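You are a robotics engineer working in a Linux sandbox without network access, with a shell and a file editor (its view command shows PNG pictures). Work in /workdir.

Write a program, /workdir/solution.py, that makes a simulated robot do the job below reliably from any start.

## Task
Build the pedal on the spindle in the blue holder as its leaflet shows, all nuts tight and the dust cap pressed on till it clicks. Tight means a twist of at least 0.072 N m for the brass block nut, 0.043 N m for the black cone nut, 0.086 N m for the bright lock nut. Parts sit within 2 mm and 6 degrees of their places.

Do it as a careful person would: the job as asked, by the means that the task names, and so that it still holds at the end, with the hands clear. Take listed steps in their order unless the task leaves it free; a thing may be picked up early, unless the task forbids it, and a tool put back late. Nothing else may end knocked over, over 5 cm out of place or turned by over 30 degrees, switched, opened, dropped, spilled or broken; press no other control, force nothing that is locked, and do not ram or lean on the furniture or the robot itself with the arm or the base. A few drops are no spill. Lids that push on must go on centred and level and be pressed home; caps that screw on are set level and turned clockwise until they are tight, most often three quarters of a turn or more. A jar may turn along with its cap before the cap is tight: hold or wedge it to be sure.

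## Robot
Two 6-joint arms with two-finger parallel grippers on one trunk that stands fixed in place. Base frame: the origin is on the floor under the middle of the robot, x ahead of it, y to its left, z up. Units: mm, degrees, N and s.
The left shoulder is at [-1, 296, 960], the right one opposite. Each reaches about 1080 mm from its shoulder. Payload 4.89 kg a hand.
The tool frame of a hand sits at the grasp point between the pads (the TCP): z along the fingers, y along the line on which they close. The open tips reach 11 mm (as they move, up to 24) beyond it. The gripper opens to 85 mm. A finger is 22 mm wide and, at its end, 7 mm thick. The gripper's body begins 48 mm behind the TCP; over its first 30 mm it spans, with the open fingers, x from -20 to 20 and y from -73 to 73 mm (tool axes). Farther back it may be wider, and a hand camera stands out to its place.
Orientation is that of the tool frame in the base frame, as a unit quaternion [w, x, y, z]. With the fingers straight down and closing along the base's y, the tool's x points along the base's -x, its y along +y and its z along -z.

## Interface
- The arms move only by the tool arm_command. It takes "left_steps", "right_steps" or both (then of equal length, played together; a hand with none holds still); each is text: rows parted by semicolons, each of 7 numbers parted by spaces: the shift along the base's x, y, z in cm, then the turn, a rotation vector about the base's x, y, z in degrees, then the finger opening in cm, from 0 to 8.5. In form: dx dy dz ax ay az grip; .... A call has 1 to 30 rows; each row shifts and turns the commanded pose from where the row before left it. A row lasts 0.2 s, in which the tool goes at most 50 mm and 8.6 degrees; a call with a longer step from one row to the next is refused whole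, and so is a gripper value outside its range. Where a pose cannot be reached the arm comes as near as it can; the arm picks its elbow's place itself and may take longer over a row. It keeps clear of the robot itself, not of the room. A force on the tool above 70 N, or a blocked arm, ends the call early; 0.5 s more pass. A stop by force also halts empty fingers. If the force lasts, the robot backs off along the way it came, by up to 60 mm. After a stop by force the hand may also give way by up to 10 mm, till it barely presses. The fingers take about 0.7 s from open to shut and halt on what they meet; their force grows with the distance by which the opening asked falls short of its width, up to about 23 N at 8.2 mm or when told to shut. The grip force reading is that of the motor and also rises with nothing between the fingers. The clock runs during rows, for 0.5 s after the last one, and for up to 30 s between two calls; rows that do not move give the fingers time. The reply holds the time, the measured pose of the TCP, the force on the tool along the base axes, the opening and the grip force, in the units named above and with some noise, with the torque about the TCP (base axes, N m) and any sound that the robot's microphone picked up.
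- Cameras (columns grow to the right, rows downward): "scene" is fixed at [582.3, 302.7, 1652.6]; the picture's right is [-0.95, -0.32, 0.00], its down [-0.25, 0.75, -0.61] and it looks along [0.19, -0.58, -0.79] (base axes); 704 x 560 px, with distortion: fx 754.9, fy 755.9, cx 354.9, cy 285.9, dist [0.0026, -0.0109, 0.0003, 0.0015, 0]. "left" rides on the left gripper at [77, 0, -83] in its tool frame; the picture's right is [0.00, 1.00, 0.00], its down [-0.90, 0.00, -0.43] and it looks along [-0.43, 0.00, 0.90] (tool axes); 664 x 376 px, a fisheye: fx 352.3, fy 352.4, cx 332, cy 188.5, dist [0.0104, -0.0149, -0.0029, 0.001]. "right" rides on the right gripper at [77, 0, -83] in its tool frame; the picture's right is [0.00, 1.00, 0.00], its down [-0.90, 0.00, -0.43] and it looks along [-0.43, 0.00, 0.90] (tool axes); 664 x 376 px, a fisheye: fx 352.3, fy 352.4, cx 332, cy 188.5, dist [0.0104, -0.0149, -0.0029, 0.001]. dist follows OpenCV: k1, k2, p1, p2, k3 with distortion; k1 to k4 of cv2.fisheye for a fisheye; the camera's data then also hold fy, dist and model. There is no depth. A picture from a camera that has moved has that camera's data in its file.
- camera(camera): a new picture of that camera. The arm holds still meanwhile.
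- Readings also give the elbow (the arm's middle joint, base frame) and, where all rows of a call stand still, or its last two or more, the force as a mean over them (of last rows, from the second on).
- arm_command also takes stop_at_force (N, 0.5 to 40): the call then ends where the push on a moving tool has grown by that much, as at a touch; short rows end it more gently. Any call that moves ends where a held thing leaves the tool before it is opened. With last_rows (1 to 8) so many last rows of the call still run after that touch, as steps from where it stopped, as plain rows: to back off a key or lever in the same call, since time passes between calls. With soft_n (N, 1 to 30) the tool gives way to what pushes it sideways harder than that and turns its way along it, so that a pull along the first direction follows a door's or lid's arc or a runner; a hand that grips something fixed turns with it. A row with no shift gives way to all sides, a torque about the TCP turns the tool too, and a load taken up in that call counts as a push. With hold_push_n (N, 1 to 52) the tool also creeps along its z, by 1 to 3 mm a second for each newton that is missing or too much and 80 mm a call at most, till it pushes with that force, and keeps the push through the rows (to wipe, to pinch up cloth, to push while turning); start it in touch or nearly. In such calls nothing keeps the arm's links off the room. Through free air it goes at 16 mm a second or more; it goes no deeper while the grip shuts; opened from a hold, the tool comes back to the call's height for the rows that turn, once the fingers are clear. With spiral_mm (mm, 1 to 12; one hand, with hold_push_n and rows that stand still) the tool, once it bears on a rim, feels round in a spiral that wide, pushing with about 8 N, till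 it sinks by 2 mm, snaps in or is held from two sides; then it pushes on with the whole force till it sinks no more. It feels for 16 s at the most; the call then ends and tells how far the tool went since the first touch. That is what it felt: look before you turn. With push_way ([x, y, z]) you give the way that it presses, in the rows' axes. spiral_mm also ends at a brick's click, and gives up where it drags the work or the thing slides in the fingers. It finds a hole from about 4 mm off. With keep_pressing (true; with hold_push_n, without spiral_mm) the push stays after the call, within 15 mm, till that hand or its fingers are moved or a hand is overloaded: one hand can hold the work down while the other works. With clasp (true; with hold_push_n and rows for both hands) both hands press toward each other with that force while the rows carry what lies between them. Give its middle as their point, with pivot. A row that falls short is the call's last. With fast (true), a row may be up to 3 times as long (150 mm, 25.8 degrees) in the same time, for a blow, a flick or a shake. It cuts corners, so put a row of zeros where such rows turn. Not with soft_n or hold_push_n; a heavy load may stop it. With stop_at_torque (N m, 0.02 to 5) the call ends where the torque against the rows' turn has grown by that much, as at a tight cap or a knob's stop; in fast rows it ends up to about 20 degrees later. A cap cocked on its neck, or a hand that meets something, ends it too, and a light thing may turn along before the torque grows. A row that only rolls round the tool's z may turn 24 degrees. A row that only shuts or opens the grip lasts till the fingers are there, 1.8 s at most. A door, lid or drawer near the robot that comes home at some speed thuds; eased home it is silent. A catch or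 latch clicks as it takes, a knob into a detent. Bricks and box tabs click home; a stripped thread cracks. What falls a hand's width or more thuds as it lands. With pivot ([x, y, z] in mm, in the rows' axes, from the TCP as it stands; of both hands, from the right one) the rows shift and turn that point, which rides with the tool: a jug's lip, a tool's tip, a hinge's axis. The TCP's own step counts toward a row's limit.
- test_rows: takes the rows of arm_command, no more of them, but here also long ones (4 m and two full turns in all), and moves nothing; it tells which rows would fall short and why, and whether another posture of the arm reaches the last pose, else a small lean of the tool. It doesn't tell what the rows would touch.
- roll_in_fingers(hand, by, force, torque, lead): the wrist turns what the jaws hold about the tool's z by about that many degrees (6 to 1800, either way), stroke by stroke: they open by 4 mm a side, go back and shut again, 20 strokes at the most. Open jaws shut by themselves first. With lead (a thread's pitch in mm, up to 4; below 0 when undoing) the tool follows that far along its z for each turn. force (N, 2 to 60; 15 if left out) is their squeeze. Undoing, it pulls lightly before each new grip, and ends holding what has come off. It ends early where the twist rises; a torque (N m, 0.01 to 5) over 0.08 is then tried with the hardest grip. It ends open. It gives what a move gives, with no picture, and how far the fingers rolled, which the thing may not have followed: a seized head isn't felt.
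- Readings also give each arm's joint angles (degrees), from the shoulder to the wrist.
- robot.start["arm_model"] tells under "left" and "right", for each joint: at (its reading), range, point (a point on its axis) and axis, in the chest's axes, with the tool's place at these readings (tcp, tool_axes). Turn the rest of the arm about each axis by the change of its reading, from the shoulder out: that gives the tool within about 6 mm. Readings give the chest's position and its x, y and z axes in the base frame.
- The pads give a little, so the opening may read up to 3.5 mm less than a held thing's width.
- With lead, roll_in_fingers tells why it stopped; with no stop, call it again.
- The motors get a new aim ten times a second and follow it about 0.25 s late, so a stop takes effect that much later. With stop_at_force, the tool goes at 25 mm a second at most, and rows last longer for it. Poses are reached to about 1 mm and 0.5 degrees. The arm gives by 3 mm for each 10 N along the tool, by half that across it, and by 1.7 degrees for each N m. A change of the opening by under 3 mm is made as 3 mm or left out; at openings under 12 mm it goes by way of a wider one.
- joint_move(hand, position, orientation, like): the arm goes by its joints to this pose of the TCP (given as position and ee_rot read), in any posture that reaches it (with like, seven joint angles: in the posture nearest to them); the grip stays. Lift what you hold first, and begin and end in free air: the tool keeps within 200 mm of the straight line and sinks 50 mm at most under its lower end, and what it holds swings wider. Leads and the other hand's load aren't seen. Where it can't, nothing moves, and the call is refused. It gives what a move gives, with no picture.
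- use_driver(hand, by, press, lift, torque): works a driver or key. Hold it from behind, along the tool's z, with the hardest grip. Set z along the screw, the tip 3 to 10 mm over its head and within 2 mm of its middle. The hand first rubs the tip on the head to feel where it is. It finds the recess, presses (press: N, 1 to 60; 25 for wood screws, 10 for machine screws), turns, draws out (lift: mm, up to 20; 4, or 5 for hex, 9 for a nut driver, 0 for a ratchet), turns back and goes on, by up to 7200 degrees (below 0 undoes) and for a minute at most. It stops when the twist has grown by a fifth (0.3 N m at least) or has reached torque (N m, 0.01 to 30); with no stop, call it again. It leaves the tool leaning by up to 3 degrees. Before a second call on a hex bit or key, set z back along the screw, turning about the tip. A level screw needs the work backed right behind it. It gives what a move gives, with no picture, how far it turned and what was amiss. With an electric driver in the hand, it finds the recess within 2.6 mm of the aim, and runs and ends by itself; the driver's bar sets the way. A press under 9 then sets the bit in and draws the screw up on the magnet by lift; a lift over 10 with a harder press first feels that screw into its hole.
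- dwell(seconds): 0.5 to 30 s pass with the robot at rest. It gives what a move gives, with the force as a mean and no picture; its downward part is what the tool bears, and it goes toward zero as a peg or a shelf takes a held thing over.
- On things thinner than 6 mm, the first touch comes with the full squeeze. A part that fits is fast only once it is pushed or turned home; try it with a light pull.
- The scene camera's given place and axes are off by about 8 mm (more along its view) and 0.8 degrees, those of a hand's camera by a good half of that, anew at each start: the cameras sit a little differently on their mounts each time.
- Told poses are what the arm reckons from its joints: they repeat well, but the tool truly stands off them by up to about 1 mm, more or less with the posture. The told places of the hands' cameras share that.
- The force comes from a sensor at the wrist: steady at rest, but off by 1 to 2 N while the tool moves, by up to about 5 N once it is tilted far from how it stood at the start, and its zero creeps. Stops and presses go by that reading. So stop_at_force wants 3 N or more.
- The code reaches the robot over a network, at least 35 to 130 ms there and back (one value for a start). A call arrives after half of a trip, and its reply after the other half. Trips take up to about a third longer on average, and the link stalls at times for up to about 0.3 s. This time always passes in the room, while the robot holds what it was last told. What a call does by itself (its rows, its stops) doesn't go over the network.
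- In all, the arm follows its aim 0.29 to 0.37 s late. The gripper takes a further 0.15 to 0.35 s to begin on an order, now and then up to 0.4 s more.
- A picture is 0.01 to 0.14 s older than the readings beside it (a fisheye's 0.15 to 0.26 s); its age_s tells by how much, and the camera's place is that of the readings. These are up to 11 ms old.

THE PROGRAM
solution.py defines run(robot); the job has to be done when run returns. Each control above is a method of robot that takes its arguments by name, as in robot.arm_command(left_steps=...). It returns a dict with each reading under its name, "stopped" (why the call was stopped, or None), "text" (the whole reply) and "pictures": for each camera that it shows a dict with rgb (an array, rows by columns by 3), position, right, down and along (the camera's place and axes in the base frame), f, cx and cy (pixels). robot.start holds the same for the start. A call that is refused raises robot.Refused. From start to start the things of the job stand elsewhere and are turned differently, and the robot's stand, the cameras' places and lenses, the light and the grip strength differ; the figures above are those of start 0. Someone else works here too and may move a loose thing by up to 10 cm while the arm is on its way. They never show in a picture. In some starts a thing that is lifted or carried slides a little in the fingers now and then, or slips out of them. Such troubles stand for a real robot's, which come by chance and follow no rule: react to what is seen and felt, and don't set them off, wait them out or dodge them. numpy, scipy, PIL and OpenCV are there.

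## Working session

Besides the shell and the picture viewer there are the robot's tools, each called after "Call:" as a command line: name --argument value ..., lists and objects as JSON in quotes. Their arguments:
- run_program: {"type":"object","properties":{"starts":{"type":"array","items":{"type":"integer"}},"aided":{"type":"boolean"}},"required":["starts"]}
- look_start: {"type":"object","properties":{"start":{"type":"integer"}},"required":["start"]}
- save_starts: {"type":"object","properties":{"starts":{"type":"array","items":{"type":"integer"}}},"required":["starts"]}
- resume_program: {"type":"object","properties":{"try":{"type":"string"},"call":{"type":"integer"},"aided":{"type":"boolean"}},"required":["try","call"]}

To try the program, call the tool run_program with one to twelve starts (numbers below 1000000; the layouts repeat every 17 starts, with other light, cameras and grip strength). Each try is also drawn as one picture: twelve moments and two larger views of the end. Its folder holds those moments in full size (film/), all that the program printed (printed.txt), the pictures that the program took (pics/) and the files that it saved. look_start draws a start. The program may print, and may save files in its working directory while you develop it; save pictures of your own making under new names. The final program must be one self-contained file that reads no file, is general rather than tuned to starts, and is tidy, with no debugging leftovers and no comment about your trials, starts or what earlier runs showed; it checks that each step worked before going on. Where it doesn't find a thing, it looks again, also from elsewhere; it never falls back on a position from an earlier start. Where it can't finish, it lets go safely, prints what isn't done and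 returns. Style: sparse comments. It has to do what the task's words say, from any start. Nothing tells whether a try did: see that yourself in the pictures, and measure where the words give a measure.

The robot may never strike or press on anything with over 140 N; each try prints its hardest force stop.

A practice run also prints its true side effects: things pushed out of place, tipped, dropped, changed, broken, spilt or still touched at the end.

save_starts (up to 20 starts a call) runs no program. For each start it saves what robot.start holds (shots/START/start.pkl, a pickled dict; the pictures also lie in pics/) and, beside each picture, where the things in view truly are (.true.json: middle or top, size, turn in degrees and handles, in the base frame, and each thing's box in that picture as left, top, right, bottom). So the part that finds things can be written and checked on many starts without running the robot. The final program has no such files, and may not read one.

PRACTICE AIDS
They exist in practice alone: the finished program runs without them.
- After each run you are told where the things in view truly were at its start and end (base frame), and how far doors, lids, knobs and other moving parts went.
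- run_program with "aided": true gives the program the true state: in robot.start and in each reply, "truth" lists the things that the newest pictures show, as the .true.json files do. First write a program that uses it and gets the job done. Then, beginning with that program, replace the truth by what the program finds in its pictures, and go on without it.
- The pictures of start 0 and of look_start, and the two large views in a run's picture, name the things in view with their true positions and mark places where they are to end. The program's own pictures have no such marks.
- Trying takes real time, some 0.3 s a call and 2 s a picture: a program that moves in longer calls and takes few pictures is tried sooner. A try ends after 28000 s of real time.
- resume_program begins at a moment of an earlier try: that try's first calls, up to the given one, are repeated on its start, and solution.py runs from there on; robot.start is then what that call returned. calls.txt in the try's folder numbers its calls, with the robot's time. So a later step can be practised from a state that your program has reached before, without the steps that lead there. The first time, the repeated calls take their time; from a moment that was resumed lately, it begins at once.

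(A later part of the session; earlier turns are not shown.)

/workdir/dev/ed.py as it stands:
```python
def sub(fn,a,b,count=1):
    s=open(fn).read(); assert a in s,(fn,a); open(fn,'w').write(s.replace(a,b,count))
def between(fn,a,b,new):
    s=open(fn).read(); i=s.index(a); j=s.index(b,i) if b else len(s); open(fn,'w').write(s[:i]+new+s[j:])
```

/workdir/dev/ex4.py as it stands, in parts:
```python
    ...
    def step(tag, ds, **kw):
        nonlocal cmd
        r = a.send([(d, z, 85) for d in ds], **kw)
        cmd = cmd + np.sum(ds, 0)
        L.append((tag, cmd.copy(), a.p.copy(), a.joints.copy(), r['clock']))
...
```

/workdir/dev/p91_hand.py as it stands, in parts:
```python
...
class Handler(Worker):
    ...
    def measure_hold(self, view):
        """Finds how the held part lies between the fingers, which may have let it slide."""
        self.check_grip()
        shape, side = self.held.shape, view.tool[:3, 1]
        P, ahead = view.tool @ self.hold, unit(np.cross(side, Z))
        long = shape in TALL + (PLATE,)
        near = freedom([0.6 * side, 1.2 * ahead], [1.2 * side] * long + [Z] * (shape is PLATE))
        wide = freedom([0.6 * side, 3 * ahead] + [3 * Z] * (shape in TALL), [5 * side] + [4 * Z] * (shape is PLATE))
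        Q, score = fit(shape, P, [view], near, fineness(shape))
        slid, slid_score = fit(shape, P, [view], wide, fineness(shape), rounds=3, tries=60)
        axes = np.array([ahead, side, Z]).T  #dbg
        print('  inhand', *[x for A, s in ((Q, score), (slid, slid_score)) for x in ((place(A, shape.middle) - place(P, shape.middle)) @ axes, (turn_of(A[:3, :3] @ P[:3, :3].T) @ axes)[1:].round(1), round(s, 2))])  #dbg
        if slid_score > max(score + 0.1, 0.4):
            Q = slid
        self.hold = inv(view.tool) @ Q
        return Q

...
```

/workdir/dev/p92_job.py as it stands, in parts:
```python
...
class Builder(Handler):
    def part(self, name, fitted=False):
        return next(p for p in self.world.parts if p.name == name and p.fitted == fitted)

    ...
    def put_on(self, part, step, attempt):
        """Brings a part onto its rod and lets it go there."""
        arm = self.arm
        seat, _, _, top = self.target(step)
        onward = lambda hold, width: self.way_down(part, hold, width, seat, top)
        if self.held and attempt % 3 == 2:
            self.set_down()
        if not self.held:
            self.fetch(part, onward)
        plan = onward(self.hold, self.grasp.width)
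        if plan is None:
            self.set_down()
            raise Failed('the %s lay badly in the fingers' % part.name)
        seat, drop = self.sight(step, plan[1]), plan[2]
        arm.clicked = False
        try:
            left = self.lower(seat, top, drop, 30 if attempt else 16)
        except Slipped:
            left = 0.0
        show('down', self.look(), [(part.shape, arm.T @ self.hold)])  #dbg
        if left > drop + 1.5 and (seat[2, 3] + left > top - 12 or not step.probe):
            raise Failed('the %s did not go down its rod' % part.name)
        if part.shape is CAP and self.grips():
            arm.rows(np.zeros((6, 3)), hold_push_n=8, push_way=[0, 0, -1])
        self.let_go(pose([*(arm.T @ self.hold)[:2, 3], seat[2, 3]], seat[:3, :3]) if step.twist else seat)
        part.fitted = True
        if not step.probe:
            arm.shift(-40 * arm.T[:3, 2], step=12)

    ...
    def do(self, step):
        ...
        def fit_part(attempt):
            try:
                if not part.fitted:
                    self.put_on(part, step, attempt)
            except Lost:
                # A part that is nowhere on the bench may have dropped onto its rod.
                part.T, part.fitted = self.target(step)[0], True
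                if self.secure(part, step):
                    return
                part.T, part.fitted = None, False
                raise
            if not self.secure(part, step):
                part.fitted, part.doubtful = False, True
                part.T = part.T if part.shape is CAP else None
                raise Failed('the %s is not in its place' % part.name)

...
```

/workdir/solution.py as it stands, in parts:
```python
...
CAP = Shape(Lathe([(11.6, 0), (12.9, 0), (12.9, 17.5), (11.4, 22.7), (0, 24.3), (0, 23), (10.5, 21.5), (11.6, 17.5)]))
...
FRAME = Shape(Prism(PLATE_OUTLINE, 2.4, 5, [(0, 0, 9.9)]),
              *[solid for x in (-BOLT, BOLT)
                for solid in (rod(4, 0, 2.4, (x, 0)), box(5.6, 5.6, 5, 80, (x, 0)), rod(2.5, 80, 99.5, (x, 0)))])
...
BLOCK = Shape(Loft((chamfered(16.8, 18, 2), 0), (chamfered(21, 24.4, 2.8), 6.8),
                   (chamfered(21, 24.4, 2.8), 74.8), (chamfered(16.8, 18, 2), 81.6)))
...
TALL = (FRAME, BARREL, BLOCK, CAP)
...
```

```bash
cd /workdir; cat dev/p90_look.py; cat dev/mk.py dev/x3.py dev/x5.py dev/sm.sh
```

```text
# ---------------------------------------------------------------- moving and looking

OVERVIEWS = [[(450, -250, 0, 10), (600, -330, 0, 5), (620, -170, -40, 5)],
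             [(400, -100, 0, 10), (520, -380, 20, 10), (680, -250, 0, 15)]]
SURVEY = [(-290, 220, 0, -10), (-290, 60, 0, -10), (-290, -90, 0, -10), (-150, -90, 0, -10), (-150, 60, 0, -10),
          (-150, 220, 0, -10), (-30, 200, 0, 5), (-20, 60, 0, 0), (-20, -90, 0, 0), (70, -90, 0, 5), (70, 60, 0, 10),
          (70, 200, 0, 20), (20, 130, 90, 0), (-140, 130, 90, 0), (-140, 60, -90, 0), (40, 60, -90, 0),
          (20, -100, -90, 5), (-140, -100, -90, 5)]


class Worker:
    """The right arm with its camera, in the world that it has seen."""

    def __init__(self, robot):
        self.robot, self.arm = robot, Arm(robot, 'right')
        self.world = World(self.arm.kin)
        self.told_mount = self.mount = inv(self.arm.T) @ View(robot.start['pictures']['right'], 85).told
        self.cast = np.zeros(3, np.float32)
        self.held = self.hold = self.grasp = None
        self.first_pictures = []

    def look(self):
        self.arm.rows(np.zeros(3))
        return self.view_of(self.robot.camera(camera='right')['pictures']['right'], self.arm.width)

    def view_of(self, picture, opening):
        return View(picture, opening, self.cast).mount(self.told_mount, self.mount)

    def look_from(self, T):
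        if self.arm.line(T):
            raise Failed('the arm was stopped while looking round')
        return self.look()

    def survey_views(self, variant=0):
        """Pictures of the whole bench; each variant takes them from other places."""
        site, views = self.world.site, []
        self.arm.fingers(85)
        for ahead, left, yaw, pitch in SURVEY:
            T = site @ pose([ahead - 35 * variant, left + 25 * variant, 220], hand_rot(yaw + (-40, 0, 40)[(variant + 1) % 3], pitch))
            T[0, 3] = max(T[0, 3], 400)
            if self.world.table is None:
                views.append(self.look_from(T))
            elif self.route(T):
                self.travel(T)
                views.append(self.look())
        return views

    def survey(self):
        """Finds the holder, calibrates the camera and maps the bench."""
        world, views = self.world, []
        Arm(self.robot, 'left').line(pose([430, 330, 1150], DOWN))
        for places in OVERVIEWS:
            views += [self.look_from(pose([x, y, 1120], hand_rot(yaw, pitch))) for x, y, yaw, pitch in places]
            table = find_table_height(views)
            cast = colour_cast(views, table)
            self.cast = self.cast + cast
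            for view in views:
                view.colour -= cast
            guesses = find_holder(views, table)
            if guesses:
                break
        for guess in guesses:
            world.site = guess @ pose(R=rz(-90))
            near = self.survey_views() + [self.look_from(world.site @ pose([0, 0, 185], hand_rot(yaw))) for yaw in (-90, 0, 90)]
            views += near
            self.mount = calibrate(views, self.told_mount)
            for view in views:
                view.mount(self.told_mount, self.mount)
            holder, score = fit(HOLDER, guess, nearest_views(views, guess[:3, 3], 8), upright_freedom(8, 8, 4), 4, rounds=3)
            if score > 0.4:
                break
        else:
            raise Failed('the blue holder was not found')
        holder = self.feel_height(holder)
        for view in views:
            view.mount(self.told_mount, self.mount)
        world.holder, world.site, world.table = holder, holder @ pose(R=rz(-90)), holder[2, 3]
        world.fixed.append((HOLDER, holder))
        for side in (-1, 1):
            edge = find_wall(views, world.site, side)
            if edge is not None:
                inward = -side * world.site[:3, 1]
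                world.walls.append((inward, inward @ world.site[:3, 3] - edge))
        world.leaflets = find_leaflets(views, world.site)
        boards = find_boards(views, world.site) or find_boards(views + self.survey_views(1), world.site)
        if not boards:
            raise Failed('the boards with the parts were not found')
        for stands, parts, T in boards:
            world.boards.append(T)
            world.fixed += [(BOARD, T), (stands, T)]
            world.parts += [Part(name, shape, T @ at) for name, shape, at in parts]
        world.parts += [Part('frame', FRAME, None), Part('tread block', BLOCK, None), Part('tread block', BLOCK, None),
                        Part('dust cap', CAP, None)]
        self.find_missing(near)
        if any(part.T is None for part in world.parts):
            self.find_missing(near + self.survey_views(1))
        self.first_pictures = [view.picture for view in views[:3] + near]

    def revisit(self):
        """The survey's pictures taken anew, with what has changed in them apart from the parts whose places are known."""
        world, views = self.world, []
        stands = [(stands, T) for (stands, _), T in zip(BOARDS, world.boards)]
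        known = np.vstack([place(T, shape.skin) for shape, T in stands + [(p.shape, p.T) for p in world.parts if p.T is not None]])
        self.arm.fingers(85)
        for picture in self.first_pictures:
            old = self.view_of(picture, 85)
            if self.route(old.tool):
                self.travel(old.tool)
                views.append(self.look().compare(old, world.table + 8, known))
        return views

    def feel_height(self, holder):
        """Touches the spindle's tip, and corrects the heights of the holder and the camera by that."""
        arm = self.arm
        arm.fingers(0)
        tip = holder @ pose([0, 0, SPINDLE_TOP + pad_tip(0)], hand_rot(0))
        arm.line(shifted(tip, 8 * Z), step=8)
        touched = arm.line(shifted(tip, -5 * Z), step=0.8, stop_at_force=3)
        error = arm.p[2] - tip[2, 3]
        print('  touch', bool(touched), round(holder[2, 3], 1), round(error, 1), arm.force)  #dbg
        arm.shift(40 * Z, step=14)
        if not touched or abs(error) > 3:
            return holder
        self.mount = pose(-error * Z) @ self.mount
        return shifted(holder, error * Z)

    def find_missing(self, views, least=0.41):
        """Searches the views for the frame, blocks or cap whose place isn't known."""
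        world, compared = self.world, np.ndim(views[0].changed) > 0
        low, high = world.site[:3, 3] + [-390, -310, 0], world.site[:3, 3] + ([360, 440, 106] if compared else [260, 330, 106])
        behind = np.vstack([world.leaflets + d * world.site[:3, 0] for d in range(0, 120, 4)])
        for shape, cue, surround, guess in ((BLOCK, grey_cue, 21, block_guesses), (CAP, grey_cue, 21, cap_guesses),
                                            (FRAME, thin_cue, 9, frame_guesses)):
            missing = [part for part in world.parts if part.T is None and part.shape is shape and part is not self.held]
            if not missing:
                continue
            volume = Volume(views, cue, surround, low, high)
            if not compared:
                volume.erase(behind[behind[:, 2] < high[2]], 2)
            for known, T in world.solids():
                if known in (BLOCK, CAP):
                    volume.erase(place(T, known.skin), 3)
            volume.erase(world.points())
            fits = [best_fit(shape, guesses, views, 3, 4) for guesses in guess(volume, len(missing) + 3)]
            print('  missing', missing[0].name, [(place(T, shape.middle).round().tolist(), round(score, 2)) for T, score in fits])  #dbg
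            found = distinct([T for T, score in sorted(fits, key=lambda f: -f[1]) if score > least], shape.middle, 15, len(missing))
            for part, T in zip(missing, found):
                part.T, part.doubtful = T @ end_for_end(shape) if shape is BLOCK and T[2, 2] < 0 else T, True

    def load(self):
        return None if self.held is None else (self.held.shape, self.hold)

    def route(self, goal):
        """A clear way to goal: straight if it is short or high, else up, across and down, or by way of the free front."""
        world, start, opening = self.world, self.arm.T, max(self.arm.grip, self.arm.width)
        P, load = world.points([self.held]), self.load()
        need = min(7.0, *[world.clearance(T, opening, P, load) - 0.7 for T in (start, goal)])
        if world.clearance(goal, opening, P, load) < 0.7 or world.room(goal) < 0:
            return None
        lifted = lambda T, z: shifted(T, Z * max(z - T[2, 3], 0))
        routes = [[start, goal]] * int(norm((goal - start)[:2, 3]) < 130)
        for z in world.table + np.array([135, 175, 210, 250, 290]):
            routes.append([start, lifted(start, z), lifted(goal, z), goal])
        for z in world.table + np.array([130, 190, 240, 290]):
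            for yaw in (0, 90, -90):
                front = world.site @ pose([-130, 60, max(z - world.table, 190)], hand_rot(yaw))
                for inward in (0, 50):
                    ends = [shifted(lifted(T, z), -inward * world.site[:3, 0]) for T in (start, goal)]
                    routes.append([start, ends[0], front, ends[1], goal])
        for stops in routes:
            fine = np.concatenate([world.kin.path(a, b, 8, 3) for a, b in zip(stops, stops[1:])])
            inner = np.minimum(norm(fine[:, :3, 3] - start[:3, 3]), norm(fine[:, :3, 3] - goal[:3, 3])) > 25
            if (world.room(fine).min() > min(0, world.room(start) - 1) and world.clearance(fine, opening, P, load, need) >= need
                    and world.clearance(fine[inner], opening, P, load, need) >= min(need + 3, 7)):
                return stops
        return None

    def travel(self, goal):
        stops = self.route(goal)
        if stops is None:
            raise Failed('there is no clear way for the arm')
        legs = [self.world.kin.path(a, b, 25) for a, b in zip(stops, stops[1:])]
        legs = [np.concatenate([leg[1:], leg[-1:]]) for leg in legs if not np.allclose(leg[0], leg[-1], atol=0.02)]
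        if legs and self.arm.follow(np.concatenate([self.arm.T[None]] + legs)[:-1]):
            raise Failed('the arm was stopped on its way')
        if norm(self.arm.p - goal[:3, 3]) > 5:
            raise Failed('the arm fell short of its goal')

    def viewpoints(self, point, first):
        """Clear tool poses from which the camera sees a point, with the way that each looks."""
        world = self.world
        P = world.points([self.held])
        P = P[norm(P - point) < 400]
        for steep, reach in ((55, 150), (40, 175), (70, 200), (40, 220), (55, 240), (25, 240)):
            for yaw in sorted(range(-180, 180, 30), key=lambda yaw: abs(wrap(yaw - first)) + abs(yaw) / 2):
                T = pose(R=hand_rot(yaw, 72 - steep))
                T[:3, 3] = point - reach * (rz(yaw) @ turn(Y * steep) @ X) - T[:3, :3] @ self.mount[:3, 3]
                if world.room(T) > 5 and world.clearance(T, 60, P) >= 10:
                    yield yaw, T

    def views_of(self, point, count, first=None, part=None):
        """Pictures of a point from different sides, where no other thing than part hides it."""
        self.arm.fingers(60)
        views, taken = [], []
        others = [(shape, inv(T)) for shape, T in self.world.solids([part])
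                  if part and not part.fitted and shape.size[2] > 30 and shape.distance(place(inv(T), point)) > 1]
        for yaw, T in self.viewpoints(point, bearing(-self.arm.T[:3, 0]) if first is None else first):
            eye = place(T, self.mount[:3, 3])
            if (all(abs(wrap(yaw - other)) >= 60 for other in taken)
                    and not any(shape.hides(place(back, [point]), place(back, eye))[0] for shape, back in others) and self.route(T)):
                self.travel(T)
                views.append(self.look())
                taken.append(yaw)
                if len(views) == count:
                    break
        if not views:
            raise Failed('there is no place to look from')
        return views

    def measure(self, part, views):
        """The pose near its last one that suits a loose part best in close views, and how well."""
        world, shape = self.world, part.shape
        others = [(s, T) for s, T in world.solids([part]) if s.size[2] > 30 and norm(T[:3, 3] - part.middle) < 150]
        starts = [part.T] + [part.T @ end_for_end(shape)] * (shape in (CAP, LOWER_CUP, UPPER_CUP))
        fits = [fit(shape, T, views, any_freedom(shape, T, 2.5, 3), fineness(shape), others=others) for T in starts]
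        if max(shape.size) < 30 and max(score for _, score in fits) < 0.6:
            starts = [pose(part.middle, R) @ pose(-shape.middle) for R in resting_turns(shape) + tipped_turns(shape)]
            fits.append(best_fit(shape, starts, views, 3, 7, others))
        T, score = max(fits, key=lambda found: found[1])
        if shape in REVERSIBLE and T[2, 2] < 0:
            T = T @ end_for_end(shape)
        if shape in ROUND and abs(T[2, 2]) < 0.97:
            T = T @ pose(R=rz(bearing(T[2, :2])))
        if T[2, 2] > 0.97:
            bases = [world.support(T[:3, 3])] + [part.T[2, 3]] * int(part.T[2, 2] > 0.99999)
            base = min(bases, key=lambda z: abs(z - T[2, 3]))
            level = pose([*place(T, shape.middle)[:2], base], swing(T[:3, 2], Z) @ T[:3, :3])
            level, level_score = fit(shape, level, views, upright_freedom(1, 0, 2 * (shape not in ROUND)), fineness(shape), others=others)
            if level_score > score - 0.05:
                T, score = level, level_score
        print('  inspect', part.name, place(T, shape.middle), place(T, shape.middle) - part.middle, 'tilt', angle_between(T[:3, 2], Z).round(1), [round(f[1], 2) for f in fits], round(score, 2))  #dbg
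        for view in views: show('inspect', view, [(shape, T)])  #dbg
        return T, score

    def inspect(self, part, least=0.36):
        """Measures a loose part's pose from close by; tells whether it is there."""
        count = 2 if part.shape in (BLOCK, BARREL) or part.shape in TALL and part.T[2, 2] > 0.99 else 3
        T, score = self.measure(part, self.views_of(part.middle, count, part=part))
        if score > least:
            part.T, part.doubtful = T, False
        return score > least

    def locate(self, part):
        """Makes sure where a loose part is: from close by where it was last, else by searching the bench."""
        world, last = self.world, part.T
        if last is not None and self.inspect(part, 0.36 if part.shape in TALL else 0.42):
            return
        for attempt in range(3):
            part.T = None
            views = self.revisit() if attempt < 2 or part.shape not in (FRAME, BLOCK, CAP) else self.survey_views(1) + self.survey_views(2)
            for other in world.parts:
                if other.T is not None and not other.fitted and other.shape in (FRAME, BLOCK, CAP):
                    if best_fit(other.shape, [other.T], views, 1.5, 2)[1] < 0.3:
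                        other.T = None
            self.find_missing(views, 0.41 - 0.04 * attempt)
            if part.shape in (FRAME, BLOCK, CAP):
                guesses = [] if part.T is None else [part.T]
            else:
                found = [(match, *best_fit(part.shape, poses, views, 2, 3)) for match, poses in dropped_guesses(part.shape, views, world, 5)]
                print('  dropped', [(round(match, 2), place(T, part.shape.middle).round().tolist(), round(score, 2)) for match, T, score in found])  #dbg
                guesses = [T for match, T, score in sorted(found, key=lambda f: -f[0] - f[2]) if match + score > 0.55 - 0.12 * attempt][:3]
            for part.T in guesses + [last] * (last is not None):
                if self.inspect(part, 0.34 - 0.03 * attempt):
                    return
        part.T = None
        raise Lost('the %s was not found' % part.name)
import glob,sys
src=''.join(open(f).read() for f in sorted(glob.glob('/workdir/dev/p[0-9]*_*.py')))
if len(sys.argv)>1:
    src=src.replace('def run(robot)','def final_run(robot)')+'\n'+open('/workdir/dev/dbg.py').read()+'\nARGS=%r\n'%sys.argv[2:]+open('/workdir/dev/'+sys.argv[1]).read()
else:
    src=''.join(l for l in src.splitlines(True) if not l.rstrip().endswith('#dbg'))
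compile(src,'s','exec'); open('/workdir/solution.py','w').write(src.rstrip()+'\n')
NAMES='seal cage cup frame barrel block1 block2 plate nut1 nut2 cup2 cage2 cone washer lock cap'.split()
def run(robot):
    robot=Counted(robot,limit=int(ARGS[3]) if len(ARGS)>3 else 2600); first,last=ARGS[:2]; n='survey'; t0=time.process_time()
    try:
        if first=='start':
            w=Builder(robot); w.survey(); save(w,'survey'); first='survey'
        else:
            w=restore(robot,glob.glob('/workdir/runs/%s*/ck_%s.pkl'%(ARGS[2],first))[0]); w.__class__=Builder; w.arm.clicked=False
        if first=='survey': w.prepare(); save(w,'prep'); first='prep'
        names=['prep']+NAMES
        for n,step in list(zip(NAMES,STEPS))[names.index(first):names.index(last)]:
            print('==',n); w.do(step); save(w,n)
        msg='DONE'
    except (Failed,Hopeless,robot.Refused) as e:
        msg='STOPPED at %s: %r'%(n,e)
    if last=='cap': w.retire()
    print('.'*1500+'\n'+msg,'cpu',round(time.process_time()-t0),'real',round(time.time()-robot.t0))
def run(robot):
    robot=Counted(robot,limit=480)
    w=restore(robot,glob.glob('/workdir/runs/030_start25/ck_cap.pkl')[0]); w.__class__=Builder; arm=w.arm; arm.take(robot.start); arm.grip=0; arm.clicked=False
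    cap=w.part('dust cap',True); H=w.world.holder; yaw=bearing(H[:,0])
    G=lambda d=0*X,z=0: pose([*(H[:3,3]+d)[:2],cap.T[2,3]+12+z+pad_tip(25.8)],hand_rot(yaw))
    print(w.press_cap(cap))
    H0=H.copy()
    for d in (1.0*Y,1.5*Y,-1*X+Y,-1.2*Y):
        arm.fingers(36); arm.line(G(0*X,26),step=8); w.close_in(G(),Z,26,3); arm.fingers(17)
        arm.shift(9*Z,step=1.5); arm.line(G(0*X,3)); arm.line(G(0*X,-2),step=1.2,stop_at_force=3); arm.fingers(36); arm.shift(26*Z,step=8)
        w.world.holder=shifted(H0,d); print('OFFSET',d); print(w.press_cap(cap))
    print('.'*1500)
#!/bin/bash
# short summary of the troubles in a run
for d in /workdir/runs/$1*; do echo "## $(basename $d)"; sed -E "s/,? ?'hardest press of base[^']*'//" $d/printed.txt | grep -n "Trying\|!! [0-9]* \['\|square\|drag\|may not\|lies\| set \|found\|dropped\|Stopped\|STOPPED\|Error" | grep -v "heard: snap" | cut -c1-${2:-150} | head -${3:-24}; done
```

```bash
cd /workdir; grep -h "^  seat" runs/037*/printed.txt runs/029*/printed.txt | sort | cut -c1-80 | head -90
```

```text
  seat barrel [ 0.21  0.28 -0.39] 0.0 0.57
  seat barrel [ 0.39  0.65 -0.52] 0.0 0.55
  seat barrel [ 0.53  0.05 -0.65] 0.0 0.64
  seat barrel [-0.07  1.22 -1.1 ] 0.0 0.58
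  seat barrel [-0.13 -0.47 -0.32] 0.0 0.52
  seat barrel [-0.22  0.04 -1.19] 0.0 0.53
  seat barrel [-0.25  0.09 -0.23] 0.0 0.57
  seat barrel [-0.32  0.13 -0.53] 0.0 0.6
  seat barrel [-0.49  0.27 -0.8 ] 0.0 0.6
  seat barrel [-0.65  0.79 -1.04] 0.0 0.49
  seat barrel [-0.66 -0.29 -0.51] 0.0 0.54
  seat barrel [-0.72  0.98 -0.92] 0.0 0.54
  seat barrel [-0.88  1.27 -0.8 ] 0.0 0.55
  seat barrel [-0.89  1.91 -0.38] 0.0 0.51
  seat dust cap [ 0.03 -0.1  -0.65] 0.0 0.61
  seat dust cap [ 0.12 -1.41 -1.94] 0.0 0.62
  seat dust cap [ 0.15 -0.9  -1.32] 0.0 0.64
  seat dust cap [ 0.18 -1.93 -2.41] 0.0 0.62
  seat dust cap [ 0.23 -2.23 -2.12] 0.0 0.54
  seat dust cap [ 0.28 -0.43 -0.26] 0.0 0.62
  seat dust cap [ 0.28 -0.45 -1.42] 0.0 0.62
  seat dust cap [ 0.28 -0.48 -0.92] 0.0 0.58
  seat dust cap [ 0.5   0.02 -2.38] 0.0 0.6
  seat dust cap [ 0.57 -0.25  0.17] 0.0 0.57
  seat dust cap [ 0.78 -0.26 -1.57] 0.0 0.59
  seat dust cap [-0.02 -0.8  -1.15] 0.0 0.59
  seat dust cap [-0.2  -0.63  0.46] 0.0 0.59
  seat dust cap [-0.21 -0.75 -1.63] 0.0 0.6
  seat dust cap [-0.33 -0.44 -1.86] 0.0 0.59
  seat end plate [ 0.43 -0.09  0.3 ] -0.1 0.63
  seat end plate [ 0.52  0.39 -0.27] -0.4 0.57
  seat end plate [-0.18 -0.32  0.9 ] 0.3 0.55
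  seat end plate [-0.21 -0.18  0.57] 0.1 0.64
  seat end plate [-0.22  0.46 -0.15] -0.1 0.62
  seat end plate [-0.25  0.53  0.3 ] -0.8 0.62
  seat end plate [-0.47 -0.17  0.65] -0.2 0.63
  seat end plate [-0.54 -0.29  0.69] -0.5 0.54
  seat end plate [0.03 0.32 0.73] 0.5 0.66
  seat end plate [0.16 0.65 0.45] -0.1 0.54
  seat end plate [0.24 0.59 0.36] 0.0 0.58
  seat end plate [0.31 0.1  0.41] -0.2 0.57
  seat end plate [0.7  0.27 0.49] -0.3 0.62
  seat end plate [1.26 0.51 0.38] -0.0 0.61
  seat frame [ 0.    0.97 -0.2 ] -0.2 0.52
  seat frame [ 0.02  0.07 -0.84] 0.8 0.46
  seat frame [ 0.21  0.06 -0.53] 0.3 0.54
  seat frame [ 0.25  0.47 -0.83] 0.6 0.43
  seat frame [ 0.33 -0.25 -0.26] 1.2 0.45
  seat frame [ 0.35 -0.46 -0.7 ] -0.1 0.47
  seat frame [ 0.36  0.27 -0.78] -0.0 0.44
  seat frame [ 0.44 -0.03 -0.81] 0.6 0.5
  seat frame [ 0.44 -0.34 -0.83] 0.4 0.47
  seat frame [ 0.56  0.   -0.42] 0.3 0.45
  seat frame [ 0.56 -0.29 -0.41] 0.9 0.47
  seat frame [-0.25  0.45 -0.38] -0.3 0.46
  seat frame [-0.82  0.82 -1.  ] -0.1 0.45
  seat frame [-1.01  0.42 -0.57] 0.8 0.48
  seat tread block [ 0.02 -0.94  1.08] 1.2 0.55
  seat tread block [ 0.09  0.11 -0.53] -0.4 0.52
  seat tread block [ 0.19 -0.05  0.13] -2.5 0.55
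  seat tread block [ 0.2   0.36 -0.15] -1.0 0.48
  seat tread block [ 0.26 -0.24  0.09] -0.5 0.51
  seat tread block [ 0.44  0.79 -0.06] -1.5 0.48
  seat tread block [ 0.51 -0.66  1.07] 0.1 0.55
  seat tread block [ 0.53  0.45 -0.55] 0.3 0.53
  seat tread block [ 0.57 -0.47  0.01] -1.0 0.55
  seat tread block [ 0.59 -0.56  0.94] 0.9 0.53
  seat tread block [ 0.64 -0.45 -0.53] -0.9 0.51
  seat tread block [ 0.81 -0.09 -0.2 ] 0.0 0.47
  seat tread block [ 0.85 -0.17  0.38] 0.9 0.49
  seat tread block [ 0.86 -1.74 -0.38] 0.3 0.53
  seat tread block [ 1.33  0.46 -0.05] -0.2 0.53
  seat tread block [-0.03  0.13 -0.18] -0.4 0.53
  seat tread block [-0.03 -0.59  0.25] -0.7 0.52
  seat tread block [-0.11  0.15  1.07] -0.3 0.48
  seat tread block [-0.11 -0.23 -0.24] 0.4 0.54
  seat tread block [-0.15  0.06  0.  ] -0.8 0.53
  seat tread block [-0.17  0.86 -0.01] -0.8 0.51
  seat tread block [-0.25  0.03  0.37] 0.1 0.5
  seat tread block [-0.46 -0.89  0.69] 0.2 0.55
  seat tread block [-0.61 -0.6   1.7 ] 1.1 0.52
  seat tread block [0.09 0.8  0.25] -0.4 0.54
  seat tread block [0.11 0.15 0.46] -1.1 0.49
  seat tread block [0.32 0.14 0.1 ] -0.5 0.54
  seat tread block [0.56 0.07 0.03] -1.1 0.53
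```

```bash
cd /workdir; for d in runs/037* runs/029* runs/028*; do awk '/^== frame/{f=1} /^== barrel/{f=0} f' $d/printed.txt | grep "inhand\|lower" | cut -c1-140 | head -6; done | head -70
```

```text
  inhand [-0.98  0.91  0.  ] [-0.2 -0. ] 0.56 [-0.91  0.92 -0.09] [-0.1 -0. ] 0.56
  lower 33.8 end 33.6 [0.16 0.11] [ 0.2 -0.4  0.3]
  inhand [-1.67  0.44  0.  ] [-0.2 -0. ] 0.53 [-1.61  0.43 -0.14] [-0.2 -0. ] 0.52
  lower 37.8 end 33.6 [0.48 0.56] [ 0.1 -0.1  0.2]
  lower 34.8 end 33.6 [-0.12 -0.43] [ 0.  -0.3 -0.9]
  inhand [-1.9   0.57 -0.  ] [-0.7  0. ] 0.52 [-2.04  0.54  1.05] [-0.3  0. ] 0.53
  lower 37.3 end 33.6 [ 0.37 -0.94] [ 0.6  0.6 -0.1]
  lower 33.8 end 33.6 [0.17 0.76] [ 0.5  0.3 -0.6]
  inhand [-0.51  0.32 -0.  ] [-0.5  0. ] 0.59 [-0.58  0.31  0.18] [-0.5  0. ] 0.59
  lower 33.5 end 33.6 [-0.09 -0.35] [-0.2 -0.2  0.2]
  inhand [-1.61  0.5   0.  ] [-0.4 -0. ] 0.51 [-1.67  0.49  0.74] [-0. -0.] 0.51
  lower 33.7 end 33.6 [-0.79  0.09] [-0.5  0.1  0.8]
  inhand [-1.08  0.31  0.  ] [-0.7 -0. ] 0.55 [-1.33  0.32  1.35] [-0.2 -0. ] 0.56
  lower 32.7 end 33.6 [ 0.34 -0.65] [-0.5 -0.4  1.8]
  inhand [-1.06  0.12 -0.  ] [-0.5  0. ] 0.54 [-1.12  0.12  0.02] [-0.4  0. ] 0.54
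  inhand [-0.11  0.15 -0.  ] [-0.  0.] 0.51 [-0.26  0.14  0.57] [ 0.1 -0. ] 0.51
  lower 37.3 end 33.6 [ 0.4  -0.17] [-0.3  0.3  0.8]
  lower 34.7 end 33.6 [-0.3   0.13] [-1.8  0.1 -0.4]
  inhand [ 0.65  0.06 -0.  ] [ 0.2 -0. ] 0.53 [0.75 0.07 0.42] [ 0.1 -0. ] 0.53
  inhand [-0.56  0.15  0.  ] [2.2 0. ] 0.42 [-0.2   0.11 -4.68] [0.2 0. ] 0.49
  lower 43.8 end 33.6 [-0.05 -0.15] [ 0.  -0.1  0.9]
  lower 39.5 end 33.6 [0.15 0.11] [-0.1 -0.5  0.9]
  inhand [-0.28 -0.12 -0.  ] [2.9 0. ] 0.43 [-0.22 -0.11 -4.78] [0.2 0. ] 0.5
  lower 43.3 end 33.6 [ 0.1 -0.3] [ 0.  -0.1  1.3]
  inhand [-0.31  0.04 -0.  ] [-0.2  0. ] 0.56 [-0.44  0.04  0.51] [-0.1  0. ] 0.56
  lower 33.7 end 33.6 [0.23 0.54] [-0.2  0.3 -0.1]
  inhand [-1.39  0.31  0.  ] [-0.7 -0. ] 0.55 [-1.53  0.28  0.77] [-0.5 -0. ] 0.55
  lower 33.4 end 33.6 [-0.53 -0.8 ] [-0.7 -0.7  0.3]
  inhand [-0.74 -0.01  0.  ] [-0.3  0. ] 0.48 [-1.02 -0.08  1.91] [ 0.5 -0. ] 0.5
  lower 36.7 end 33.6 [-0.02  0.1 ] [0.3 0.  1.2]
  lower 33.1 end 33.6 [-0.12  0.2 ] [0.2 0.3 0.2]
  inhand [-0.83  0.07  0.  ] [0.2 0. ] 0.59 [-0.11  0.12 -0.37] [-0.3 -0. ] 0.59
  inhand [-0.2   0.04 -0.  ] [-0.8  0. ] 0.56 [-0.31  0.04  0.68] [-0.6  0. ] 0.56
  lower 33.2 end 33.6 [ 0.1 -0.1] [0.  0.2 1.2]
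  inhand [ 1.15 -0.04  0.  ] [-0.6  0. ] 0.37 [0.42 0.01 3.33] [ 0.2 -0. ] 0.37
  inhand [-0.44  0.09 -0.  ] [-0.5  0. ] 0.54 [-0.61  0.1   0.74] [-0.3  0. ] 0.54
  lower 33.5 end 33.6 [-0.09 -0.34] [-0.5  0.6  0.1]
  inhand [-0.08  0.08 -0.  ] [ 0. -0.] 0.55 [0.21 0.12 0.89] [-0.  0.] 0.58
  inhand [-0.96  0.23 -0.  ] [-0.2  0. ] 0.57 [-0.98  0.23  0.31] [-0.1  0. ] 0.57
  lower 33.7 end 33.6 [-0.27 -0.11] [ 0.4 -0.3  0.5]
  inhand [-1.57  0.47  0.  ] [-1.1 -0. ] 0.52 [-1.68  0.45  0.61] [-0.8 -0. ] 0.53
  lower 33.4 end 33.6 [0.77 0.22] [-0.7 -0.5  2.7]
  inhand [-0.71  0.28 -0.  ] [ 0.5 -0. ] 0.56 [ 0.38  0.42 -1.52] [-0.9  0. ] 0.63
  inhand [0.04 0.   0.  ] [0.1 0. ] 0.57 [ 1.1   0.12 -1.47] [-1.3 -0. ] 0.63
  inhand [-0.02  0.01  0.  ] [-0. -0.] 0.56 [ 0.81  0.08 -1.36] [-1.4 -0. ] 0.62
  lower 41.0 end 33.6 [ 0.39 -0.41] [0.  0.5 0.4]
  lower 36.8 end 33.6 [0.49 0.29] [ 0.4  0.7 -0.3]
  inhand [-2.55 -0.5  -0.  ] [1.7 0. ] 0.5 [ 0.5   0.   -3.47] [-0.7 -0. ] 0.6
  inhand [-1.45  0.15  0.  ] [0.2 0. ] 0.53 [-0.31  0.23 -0.62] [-0.5 -0. ] 0.6
  inhand [-0.22  0.08  0.  ] [0. 0.] 0.55 [-0.25  0.08  0.12] [0. 0.] 0.55
  lower 33.6 end 33.6 [-0.21 -0.12] [-0.2 -0.2  0.9]
  inhand [-1.01  0.42 -0.  ] [-0.4  0. ] 0.56 [-1.22  0.38  0.65] [ 0.1 -0. ] 0.58
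  inhand [ 0.28  0.36 -0.  ] [ 0.5 -0. ] 0.56 [0.45 0.39 0.58] [ 0.4 -0. ] 0.56
  lower 33.3 end 33.6 [-0.29  0.31] [ 2.1 -4.1  1.3]
  inhand [-0.25 -0.09 -0.  ] [-0.1 -0. ] 0.57 [-0.31 -0.05  1.11] [0.5 0. ] 0.56
  lower 33.5 end 33.6 [ 0.29 -0.33] [-0.1  0.1 -0.4]
```

```bash
cd /workdir/dev; mkdir -p old/v7; cp p*_*.py old/v7/; python - <<'E'
from ed import *
sub('p91_hand.py',"if slid_score > max(score + 0.1, 0.4):","if slid_score > max(score + (0.05 if shape is FRAME else 0.1), 0.4):")
sub('p92_job.py',"""        if left > drop + 1.5 and (seat[2, 3] + left > top - 12 or not step.probe):""","""        # A block that stops a little high has only slid in the fingers: nothing down there could catch it.
        if left > drop + (8 if part.shape is BLOCK else 1.5) and (seat[2, 3] + left > top - 12 or not step.probe):""")
sub('p92_job.py',"part.T = part.T if part.shape is CAP else None","part.T = part.T if part.shape in TALL else None")
E
python mk.py x5.py; tail -5 ../solution.py
```

```text
    for d in (1.0*Y,1.5*Y,-1*X+Y,-1.2*Y):
        arm.fingers(36); arm.line(G(0*X,26),step=8); w.close_in(G(),Z,26,3); arm.fingers(17)
        arm.shift(9*Z,step=1.5); arm.line(G(0*X,3)); arm.line(G(0*X,-2),step=1.2,stop_at_force=3); arm.fingers(36); arm.shift(26*Z,step=8)
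        w.world.holder=shifted(H0,d); print('OFFSET',d); print(w.press_cap(cap))
    print('.'*1500)
```

Call:
resume_program --try "030_start25" --call 937

```text
start 25: the program ran to its end; ended at 1890 s after 154 calls; force stops 0; side effects: none; picture: runs/042_start25/film.png
truly, at the start (base frame, mm): dust seal middle [634.0, -627.0, 759.0], turned -77.0 degrees; ball cage middle [619.0, -563.0, 759.0], turned -77.0 degrees; ball cage middle [726.0, -472.0, 759.0], turned -77.0 degrees; pedal cup middle [695.0, -613.0, 762.0], turned -77.0 degrees; pedal cup middle [680.0, -549.0, 758.0], turned -77.0 degrees; pedal cage frame middle [679.0, -301.0, 764.0], turned -128.0 degrees; chrome barrel middle [701.0, -246.0, 792.0], turned -90.0 degrees; tread block middle [837.0, -318.0, 781.0], turned -170.0 degrees; tread block middle [936.0, -104.0, 752.0], turned -81.0 degrees; outer end plate middle [772.0, -150.0, 759.0], turned -90.0 degrees; spindle washer middle [755.0, -599.0, 758.0], turned -77.0 degrees; brass block nut middle [647.0, -119.0, 761.0], turned -90.0 degrees; brass block nut middle [646.0, -179.0, 761.0], turned -90.0 degrees; black cone nut middle [741.0, -535.0, 761.0], turned -77.0 degrees; bright lock nut middle [816.0, -575.0, 760.0], turned -77.0 degrees; black dust cap middle [770.0, -274.0, 761.0], turned -164.0 degrees
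truly, at the end (base frame, mm): pedal cage frame middle [726.0, -365.0, 824.0], turned 87.0 degrees; chrome barrel middle [725.0, -365.0, 820.0], turned -93.0 degrees; tread block middle [727.0, -339.0, 820.0], turned -91.0 degrees; tread block middle [724.0, -391.0, 820.0], turned 88.0 degrees; outer end plate middle [725.0, -365.0, 862.0], turned -93.0 degrees; brass block nut middle [727.0, -339.0, 868.0], turned 60.0 degrees; brass block nut middle [724.0, -391.0, 868.0], turned -109.0 degrees; black dust cap middle [725.0, -365.0, 877.0], turned -164.0 degrees; bearing board middle [711.0, -542.0, 750.0], turned -77.0 degrees; block board middle [746.0, -185.0, 754.0], turned -90.0 degrees; pedal leaflet middle [1001.0, -400.0, 873.0], turned -93.0 degrees; scrap tray middle [775.0, -8.0, 761.0], turned -90.0 degrees; pulley middle [655.0, 30.0, 761.0], turned -90.0 degrees
4 [ 0.28 -0.5  -0.2 ] [-1.76  1.25 24.25]
  !! 1037 ['heard: snap']
  press 30 [-0.22 -0.1  -1.4 ] [-4.16 -0.48 30.04]
  press 36 [-0.32 -0.2  -1.5 ] [-2.36  0.96 36.22]
  sunk 1.1 True
True
  !! 1049 ['heard: pop']
OFFSET [-1.  1.  0.]
  cap True [ 0.48 -0.2   0.03] [0.76 0.23 0.08] 25.6
  press 12 [ 0.18  0.5  -0.1 ] [ 0.05 -1.2  12.74]
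  press 18 [ 0.18 -0.   -0.1 ] [-1.18  0.52 18.79]
  press 24 [ 0.08 -0.1  -0.5 ] [-1.73  0.59 24.48]
  !! 1070 ['heard: snap']
  press 30 [-0.12  0.2  -1.2 ] [-2.82  0.87 30.62]
  press 36 [-0.22  0.3  -1.2 ] [-1.01  0.1  36.75]
  sunk 0.9 True
True
  !! 1082 ['heard: pop']
OFFSET [-0.  -1.2 -0. ]
  cap True [ 0.28  0.1  -0.37] [-0.54  0.55 -0.42] 25.6
  press 12 [ 0.18 -0.2   0.2 ] [-1.18 -0.48 11.69]
  press 18 [ 0.28 -0.3   0.  ] [-1.65 -0.83 18.26]
  press 24 [ 0.28 -0.7  -0.2 ] [-1.9   0.81 24.19]
  !! 1103 ['heard: snap']
  press 30 [-0.22 -0.4  -1.2 ] [-3.81 -1.03 29.64]
  press 36 [-0.32 -0.4  -1.3 ] [-1.04  0.6  36.1 ]
  sunk 1.2 True
True
............................................................................................................................................................................................................................................................................................................................................................................................................................................................................................................................................................................................................................................................................................................................................................................................................................................................................................................................................................................................................................................................................................................................................................................................................................................................................................................................................................................................................................................................................................................................................................
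```

```bash
cd /workdir/dev; python mk.py x3.py start cap
```

```text
(no output)
```

Call:
run_program --starts '[35,36,38,39,42,47,48,49,50,51]'

```text
start 35: the program ran to its end; ended at 1565 s after 938 calls; force stops 0; side effects: none; picture: runs/043_start35/film.png
truly, at the start (base frame, mm): dust seal middle [460.0, -609.0, 759.0], turned -95.0 degrees; ball cage middle [466.0, -544.0, 759.0], turned -95.0 degrees; ball cage middle [595.0, -490.0, 759.0], turned -95.0 degrees; pedal cup middle [523.0, -614.0, 762.0], turned -95.0 degrees; pedal cup middle [528.0, -549.0, 758.0], turned -95.0 degrees; pedal cage frame middle [744.0, -386.0, 790.0], turned -127.0 degrees; chrome barrel middle [635.0, -255.0, 792.0], turned -98.0 degrees; tread block middle [835.0, -397.0, 781.0], turned -145.0 degrees; tread block middle [729.0, -364.0, 754.0], turned -37.0 degrees; outer end plate middle [718.0, -169.0, 759.0], turned -98.0 degrees; spindle washer middle [585.0, -619.0, 758.0], turned -95.0 degrees; brass block nut middle [598.0, -121.0, 761.0], turned -98.0 degrees; brass block nut middle [590.0, -181.0, 761.0], turned -98.0 degrees; black cone nut middle [590.0, -554.0, 761.0], turned -95.0 degrees; bright lock nut middle [651.0, -614.0, 760.0], turned -95.0 degrees; black dust cap middle [678.0, -140.0, 761.0], turned 67.0 degrees
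truly, at the end (base frame, mm): dust seal middle [675.0, -365.0, 772.0], turned -91.0 degrees; ball cage middle [675.0, -365.0, 776.0], turned -91.0 degrees; ball cage middle [675.0, -365.0, 863.0], turned -91.0 degrees; pedal cup middle [675.0, -365.0, 779.0], turned -91.0 degrees; pedal cup middle [675.0, -365.0, 860.0], turned -88.0 degrees; pedal cage frame middle [675.0, -365.0, 824.0], turned 89.0 degrees; chrome barrel middle [675.0, -365.0, 820.0], turned -106.0 degrees; tread block middle [674.0, -391.0, 820.0], turned -91.0 degrees; tread block middle [675.0, -339.0, 820.0], turned 89.0 degrees; outer end plate middle [674.0, -365.0, 862.0], turned -91.0 degrees; spindle washer middle [675.0, -365.0, 876.0], turned -119.0 degrees; black cone nut middle [675.0, -365.0, 871.0], turned -91.0 degrees; bright lock nut middle [675.0, -365.0, 880.0], turned -89.0 degrees; black dust cap middle [675.0, -365.0, 877.0], turned 68.0 degrees; bearing board middle [560.0, -552.0, 750.0], turned -95.0 degrees; block board middle [688.0, -200.0, 754.0], turned -98.0 degrees
12.3
  stroke 8 z 138.0 dz 0.0 24 True 12.3 [ 1.4  3.4 -0.2] 0.19
   nut [0.09 0.02 0.17] 2.9 0.35
  twist [0.15 0.17 0.14 0.18 0.2 ] 0.03 12.0 12.3
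  stroke 9 z 138.1 dz -0.1 17 True 12.3 [-2.   0.5  0.5] 0.23
CK lock call 886 1480.4
== cap
  inspect dust cap [ 677.75 -139.72  761.65] [-0.21 -0.2   0.24] tilt 0.0 [0.65, 0.39] 0.64
  choose dust cap 336 (0.0, 25.8, 'pitch', 0, 'on pad', array([ 0. ,  0. , -7.1]), 90, 35.8, array([0., 0., 1.]))
  pre dust cap [-0.17  0.05  0.  ] 0.69
  width 26.0 25.8 [-0.78 -0.53  0.53] [-0.8   0.33 -0.3 ]
  inhand [-0.37  0.16  0.  ] [-0.3 -0. ] 0.59 [ 0.23  0.15 -0.87] [0. 0.] 0.61
  rod 28 [0.61 0.59] 0.63
  lower 125.6 end 126.0 [-0.47 -0.6 ] [-1.  -0.3  0.6]
  cap True [0.29 0.53 0.33] [-1.01  0.72 -0.27] 26.0
  !! 930 ['heard: snap']
  press 12 [ 0.29 -0.37 -1.1 ] [-1.37 -0.56 10.98]
  press 18 [ 0.19 -0.37 -1.3 ] [-1.05  0.42 18.23]
  press 24 [ 0.09 -0.37 -1.3 ] [-2.57  0.36 24.56]
  sunk 1.4 True
CK cap call 936 1560.5
............................................................................................................................................................................................................................................................................................................................................................................................................................................................................................................................................................................................................................................................................................................................................................................................................................................................................................................................................................................................................................................................................................................................................................................................................................................................................................................................................................................................................................................................................................................................................................
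DONE cpu 119 real 2452

start 36: the program ran to its end; ended at 1750 s after 1084 calls; force stops 0; side effects: none; picture: runs/043_start36/film.png
truly, at the start (base frame, mm): dust seal middle [485.0, -507.0, 759.0], turned -89.0 degrees; ball cage middle [484.0, -442.0, 759.0], turned -89.0 degrees; ball cage middle [608.0, -376.0, 759.0], turned -89.0 degrees; pedal cup middle [548.0, -507.0, 762.0], turned -89.0 degrees; pedal cup middle [547.0, -442.0, 758.0], turned -89.0 degrees; pedal cage frame middle [794.0, -263.0, 790.0], turned 174.0 degrees; chrome barrel middle [664.0, -167.0, 792.0], turned -87.0 degrees; tread block middle [607.0, -279.0, 781.0], turned -92.0 degrees; tread block middle [724.0, -303.0, 781.0], turned -110.0 degrees; outer end plate middle [729.0, -66.0, 759.0], turned -87.0 degrees; spindle washer middle [610.0, -506.0, 758.0], turned -89.0 degrees; brass block nut middle [602.0, -43.0, 761.0], turned -87.0 degrees; brass block nut middle [606.0, -103.0, 761.0], turned -87.0 degrees; black cone nut middle [609.0, -441.0, 761.0], turned -89.0 degrees; bright lock nut middle [674.0, -496.0, 760.0], turned -89.0 degrees; black dust cap middle [406.0, -135.0, 752.0], turned -145.0 degrees
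truly, at the end (base frame, mm): dust seal middle [675.0, -265.0, 772.0], turned -102.0 degrees; ball cage middle [675.0, -265.0, 776.0], turned -121.0 degrees; pedal cup middle [675.0, -265.0, 779.0], turned -107.0 degrees; pedal cup middle [675.0, -265.0, 860.0], turned -89.0 degrees; pedal cage frame middle [675.0, -265.0, 824.0], turned 89.0 degrees; chrome barrel middle [675.0, -264.0, 820.0], turned -90.0 degrees; tread block middle [675.0, -239.0, 820.0], turned -90.0 degrees; tread block middle [674.0, -291.0, 820.0], turned -92.0 degrees; outer end plate middle [674.0, -265.0, 862.0], turned -91.0 degrees; spindle washer middle [675.0, -265.0, 876.0], turned -103.0 degrees; brass block nut middle [675.0, -239.0, 868.0], turned 123.0 degrees; brass block nut middle [674.0, -291.0, 868.0], turned -105.0 degrees; black cone nut middle [675.0, -265.0, 871.0], turned -90.0 degrees; black dust cap middle [675.0, -265.0, 877.0], turned -144.0 degrees; bearing board middle [578.0, -442.0, 750.0], turned -90.0 degrees; block board middle [706.0, -102.0, 754.0], turned -87.0 degrees
 [ 0.2 -0.1  0.9] 0.06
   nut [-0.02 -0.08 -0.37] -6.9 0.6
  twist [0.15 0.13] 0.0 11.8 12.9
  stroke 10 z 136.8 dz 0.0 7 True 12.9 [ 0.4 -0.4  0.6] 0.13
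CK lock call 1031 1663.8
== cap
  inspect dust cap [ 405.76 -134.92  752.45] [-0.4  -0.52 -0.28] tilt 0.0 [0.64, 0.38] 0.64
  choose dust cap 336 (0.0, 25.8, 'pitch', 0, 'on pad', array([ 0. ,  0. , -7.1]), 90, 35.8, array([0., 0., 1.]))
  pre dust cap [0.12 0.34 0.  ] 0.68
  width 26.3 25.8 [0.12 0.38 0.03] [ 0.01 -0.55  0.03]
  inhand [-0.76  0.52 -0.  ] [ 0.2 -0. ] 0.61 [-0.59  0.52 -0.25] [ 0.4 -0. ] 0.61
  rod 28 [-0.13  0.12] 0.69
  lower 126.2 end 126.0 [ 0.43 -0.33] [-0.5 -1.4  1.2]
  cap True [-0.08 -0.32  0.33] [ 0.86 -0.05  0.6 ] 25.9
  press 12 [ 0.12 -0.32  0.2 ] [ 0.17  0.12 11.51]
  press 18 [ 0.42 -0.12 -0.2 ] [-1.08 -0.89 17.1 ]
  !! 1077 ['heard: snap']
  press 24 [ 0.12 -0.32 -1.3 ] [-1.73 -1.73 22.93]
  press 30 [ 0.12 -0.42 -1.3 ] [-2.59  1.9  29.6 ]
  sunk 1.4 True
CK cap call 1082 1745.4
............................................................................................................................................................................................................................................................................................................................................................................................................................................................................................................................................................................................................................................................................................................................................................................................................................................................................................................................................................................................................................................................................................................................................................................................................................................................................................................................................................................................................................................................................................................................................................
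DONE cpu 104 real 2597

start 38: the program ran to its end; ended at 1683 s after 1035 calls; force stops 0; side effects: none; picture: runs/043_start38/film.png
truly, at the start (base frame, mm): dust seal middle [691.0, -578.0, 759.0], turned -81.0 degrees; ball cage middle [681.0, -514.0, 759.0], turned -81.0 degrees; ball cage middle [794.0, -429.0, 759.0], turned -81.0 degrees; pedal cup middle [753.0, -568.0, 762.0], turned -81.0 degrees; pedal cup middle [743.0, -503.0, 758.0], turned -81.0 degrees; pedal cage frame middle [747.0, -191.0, 753.0], turned -3.0 degrees; chrome barrel middle [741.0, -207.0, 792.0], turned -92.0 degrees; tread block middle [593.0, -115.0, 781.0], turned -94.0 degrees; tread block middle [872.0, -63.0, 790.0], turned 103.0 degrees; outer end plate middle [814.0, -112.0, 759.0], turned -92.0 degrees; spindle washer middle [815.0, -558.0, 758.0], turned -81.0 degrees; brass block nut middle [690.0, -78.0, 761.0], turned -92.0 degrees; brass block nut middle [688.0, -138.0, 761.0], turned -92.0 degrees; black cone nut middle [804.0, -494.0, 761.0], turned -81.0 degrees; bright lock nut middle [877.0, -537.0, 760.0], turned -81.0 degrees; black dust cap middle [844.0, -332.0, 752.0], turned -53.0 degrees
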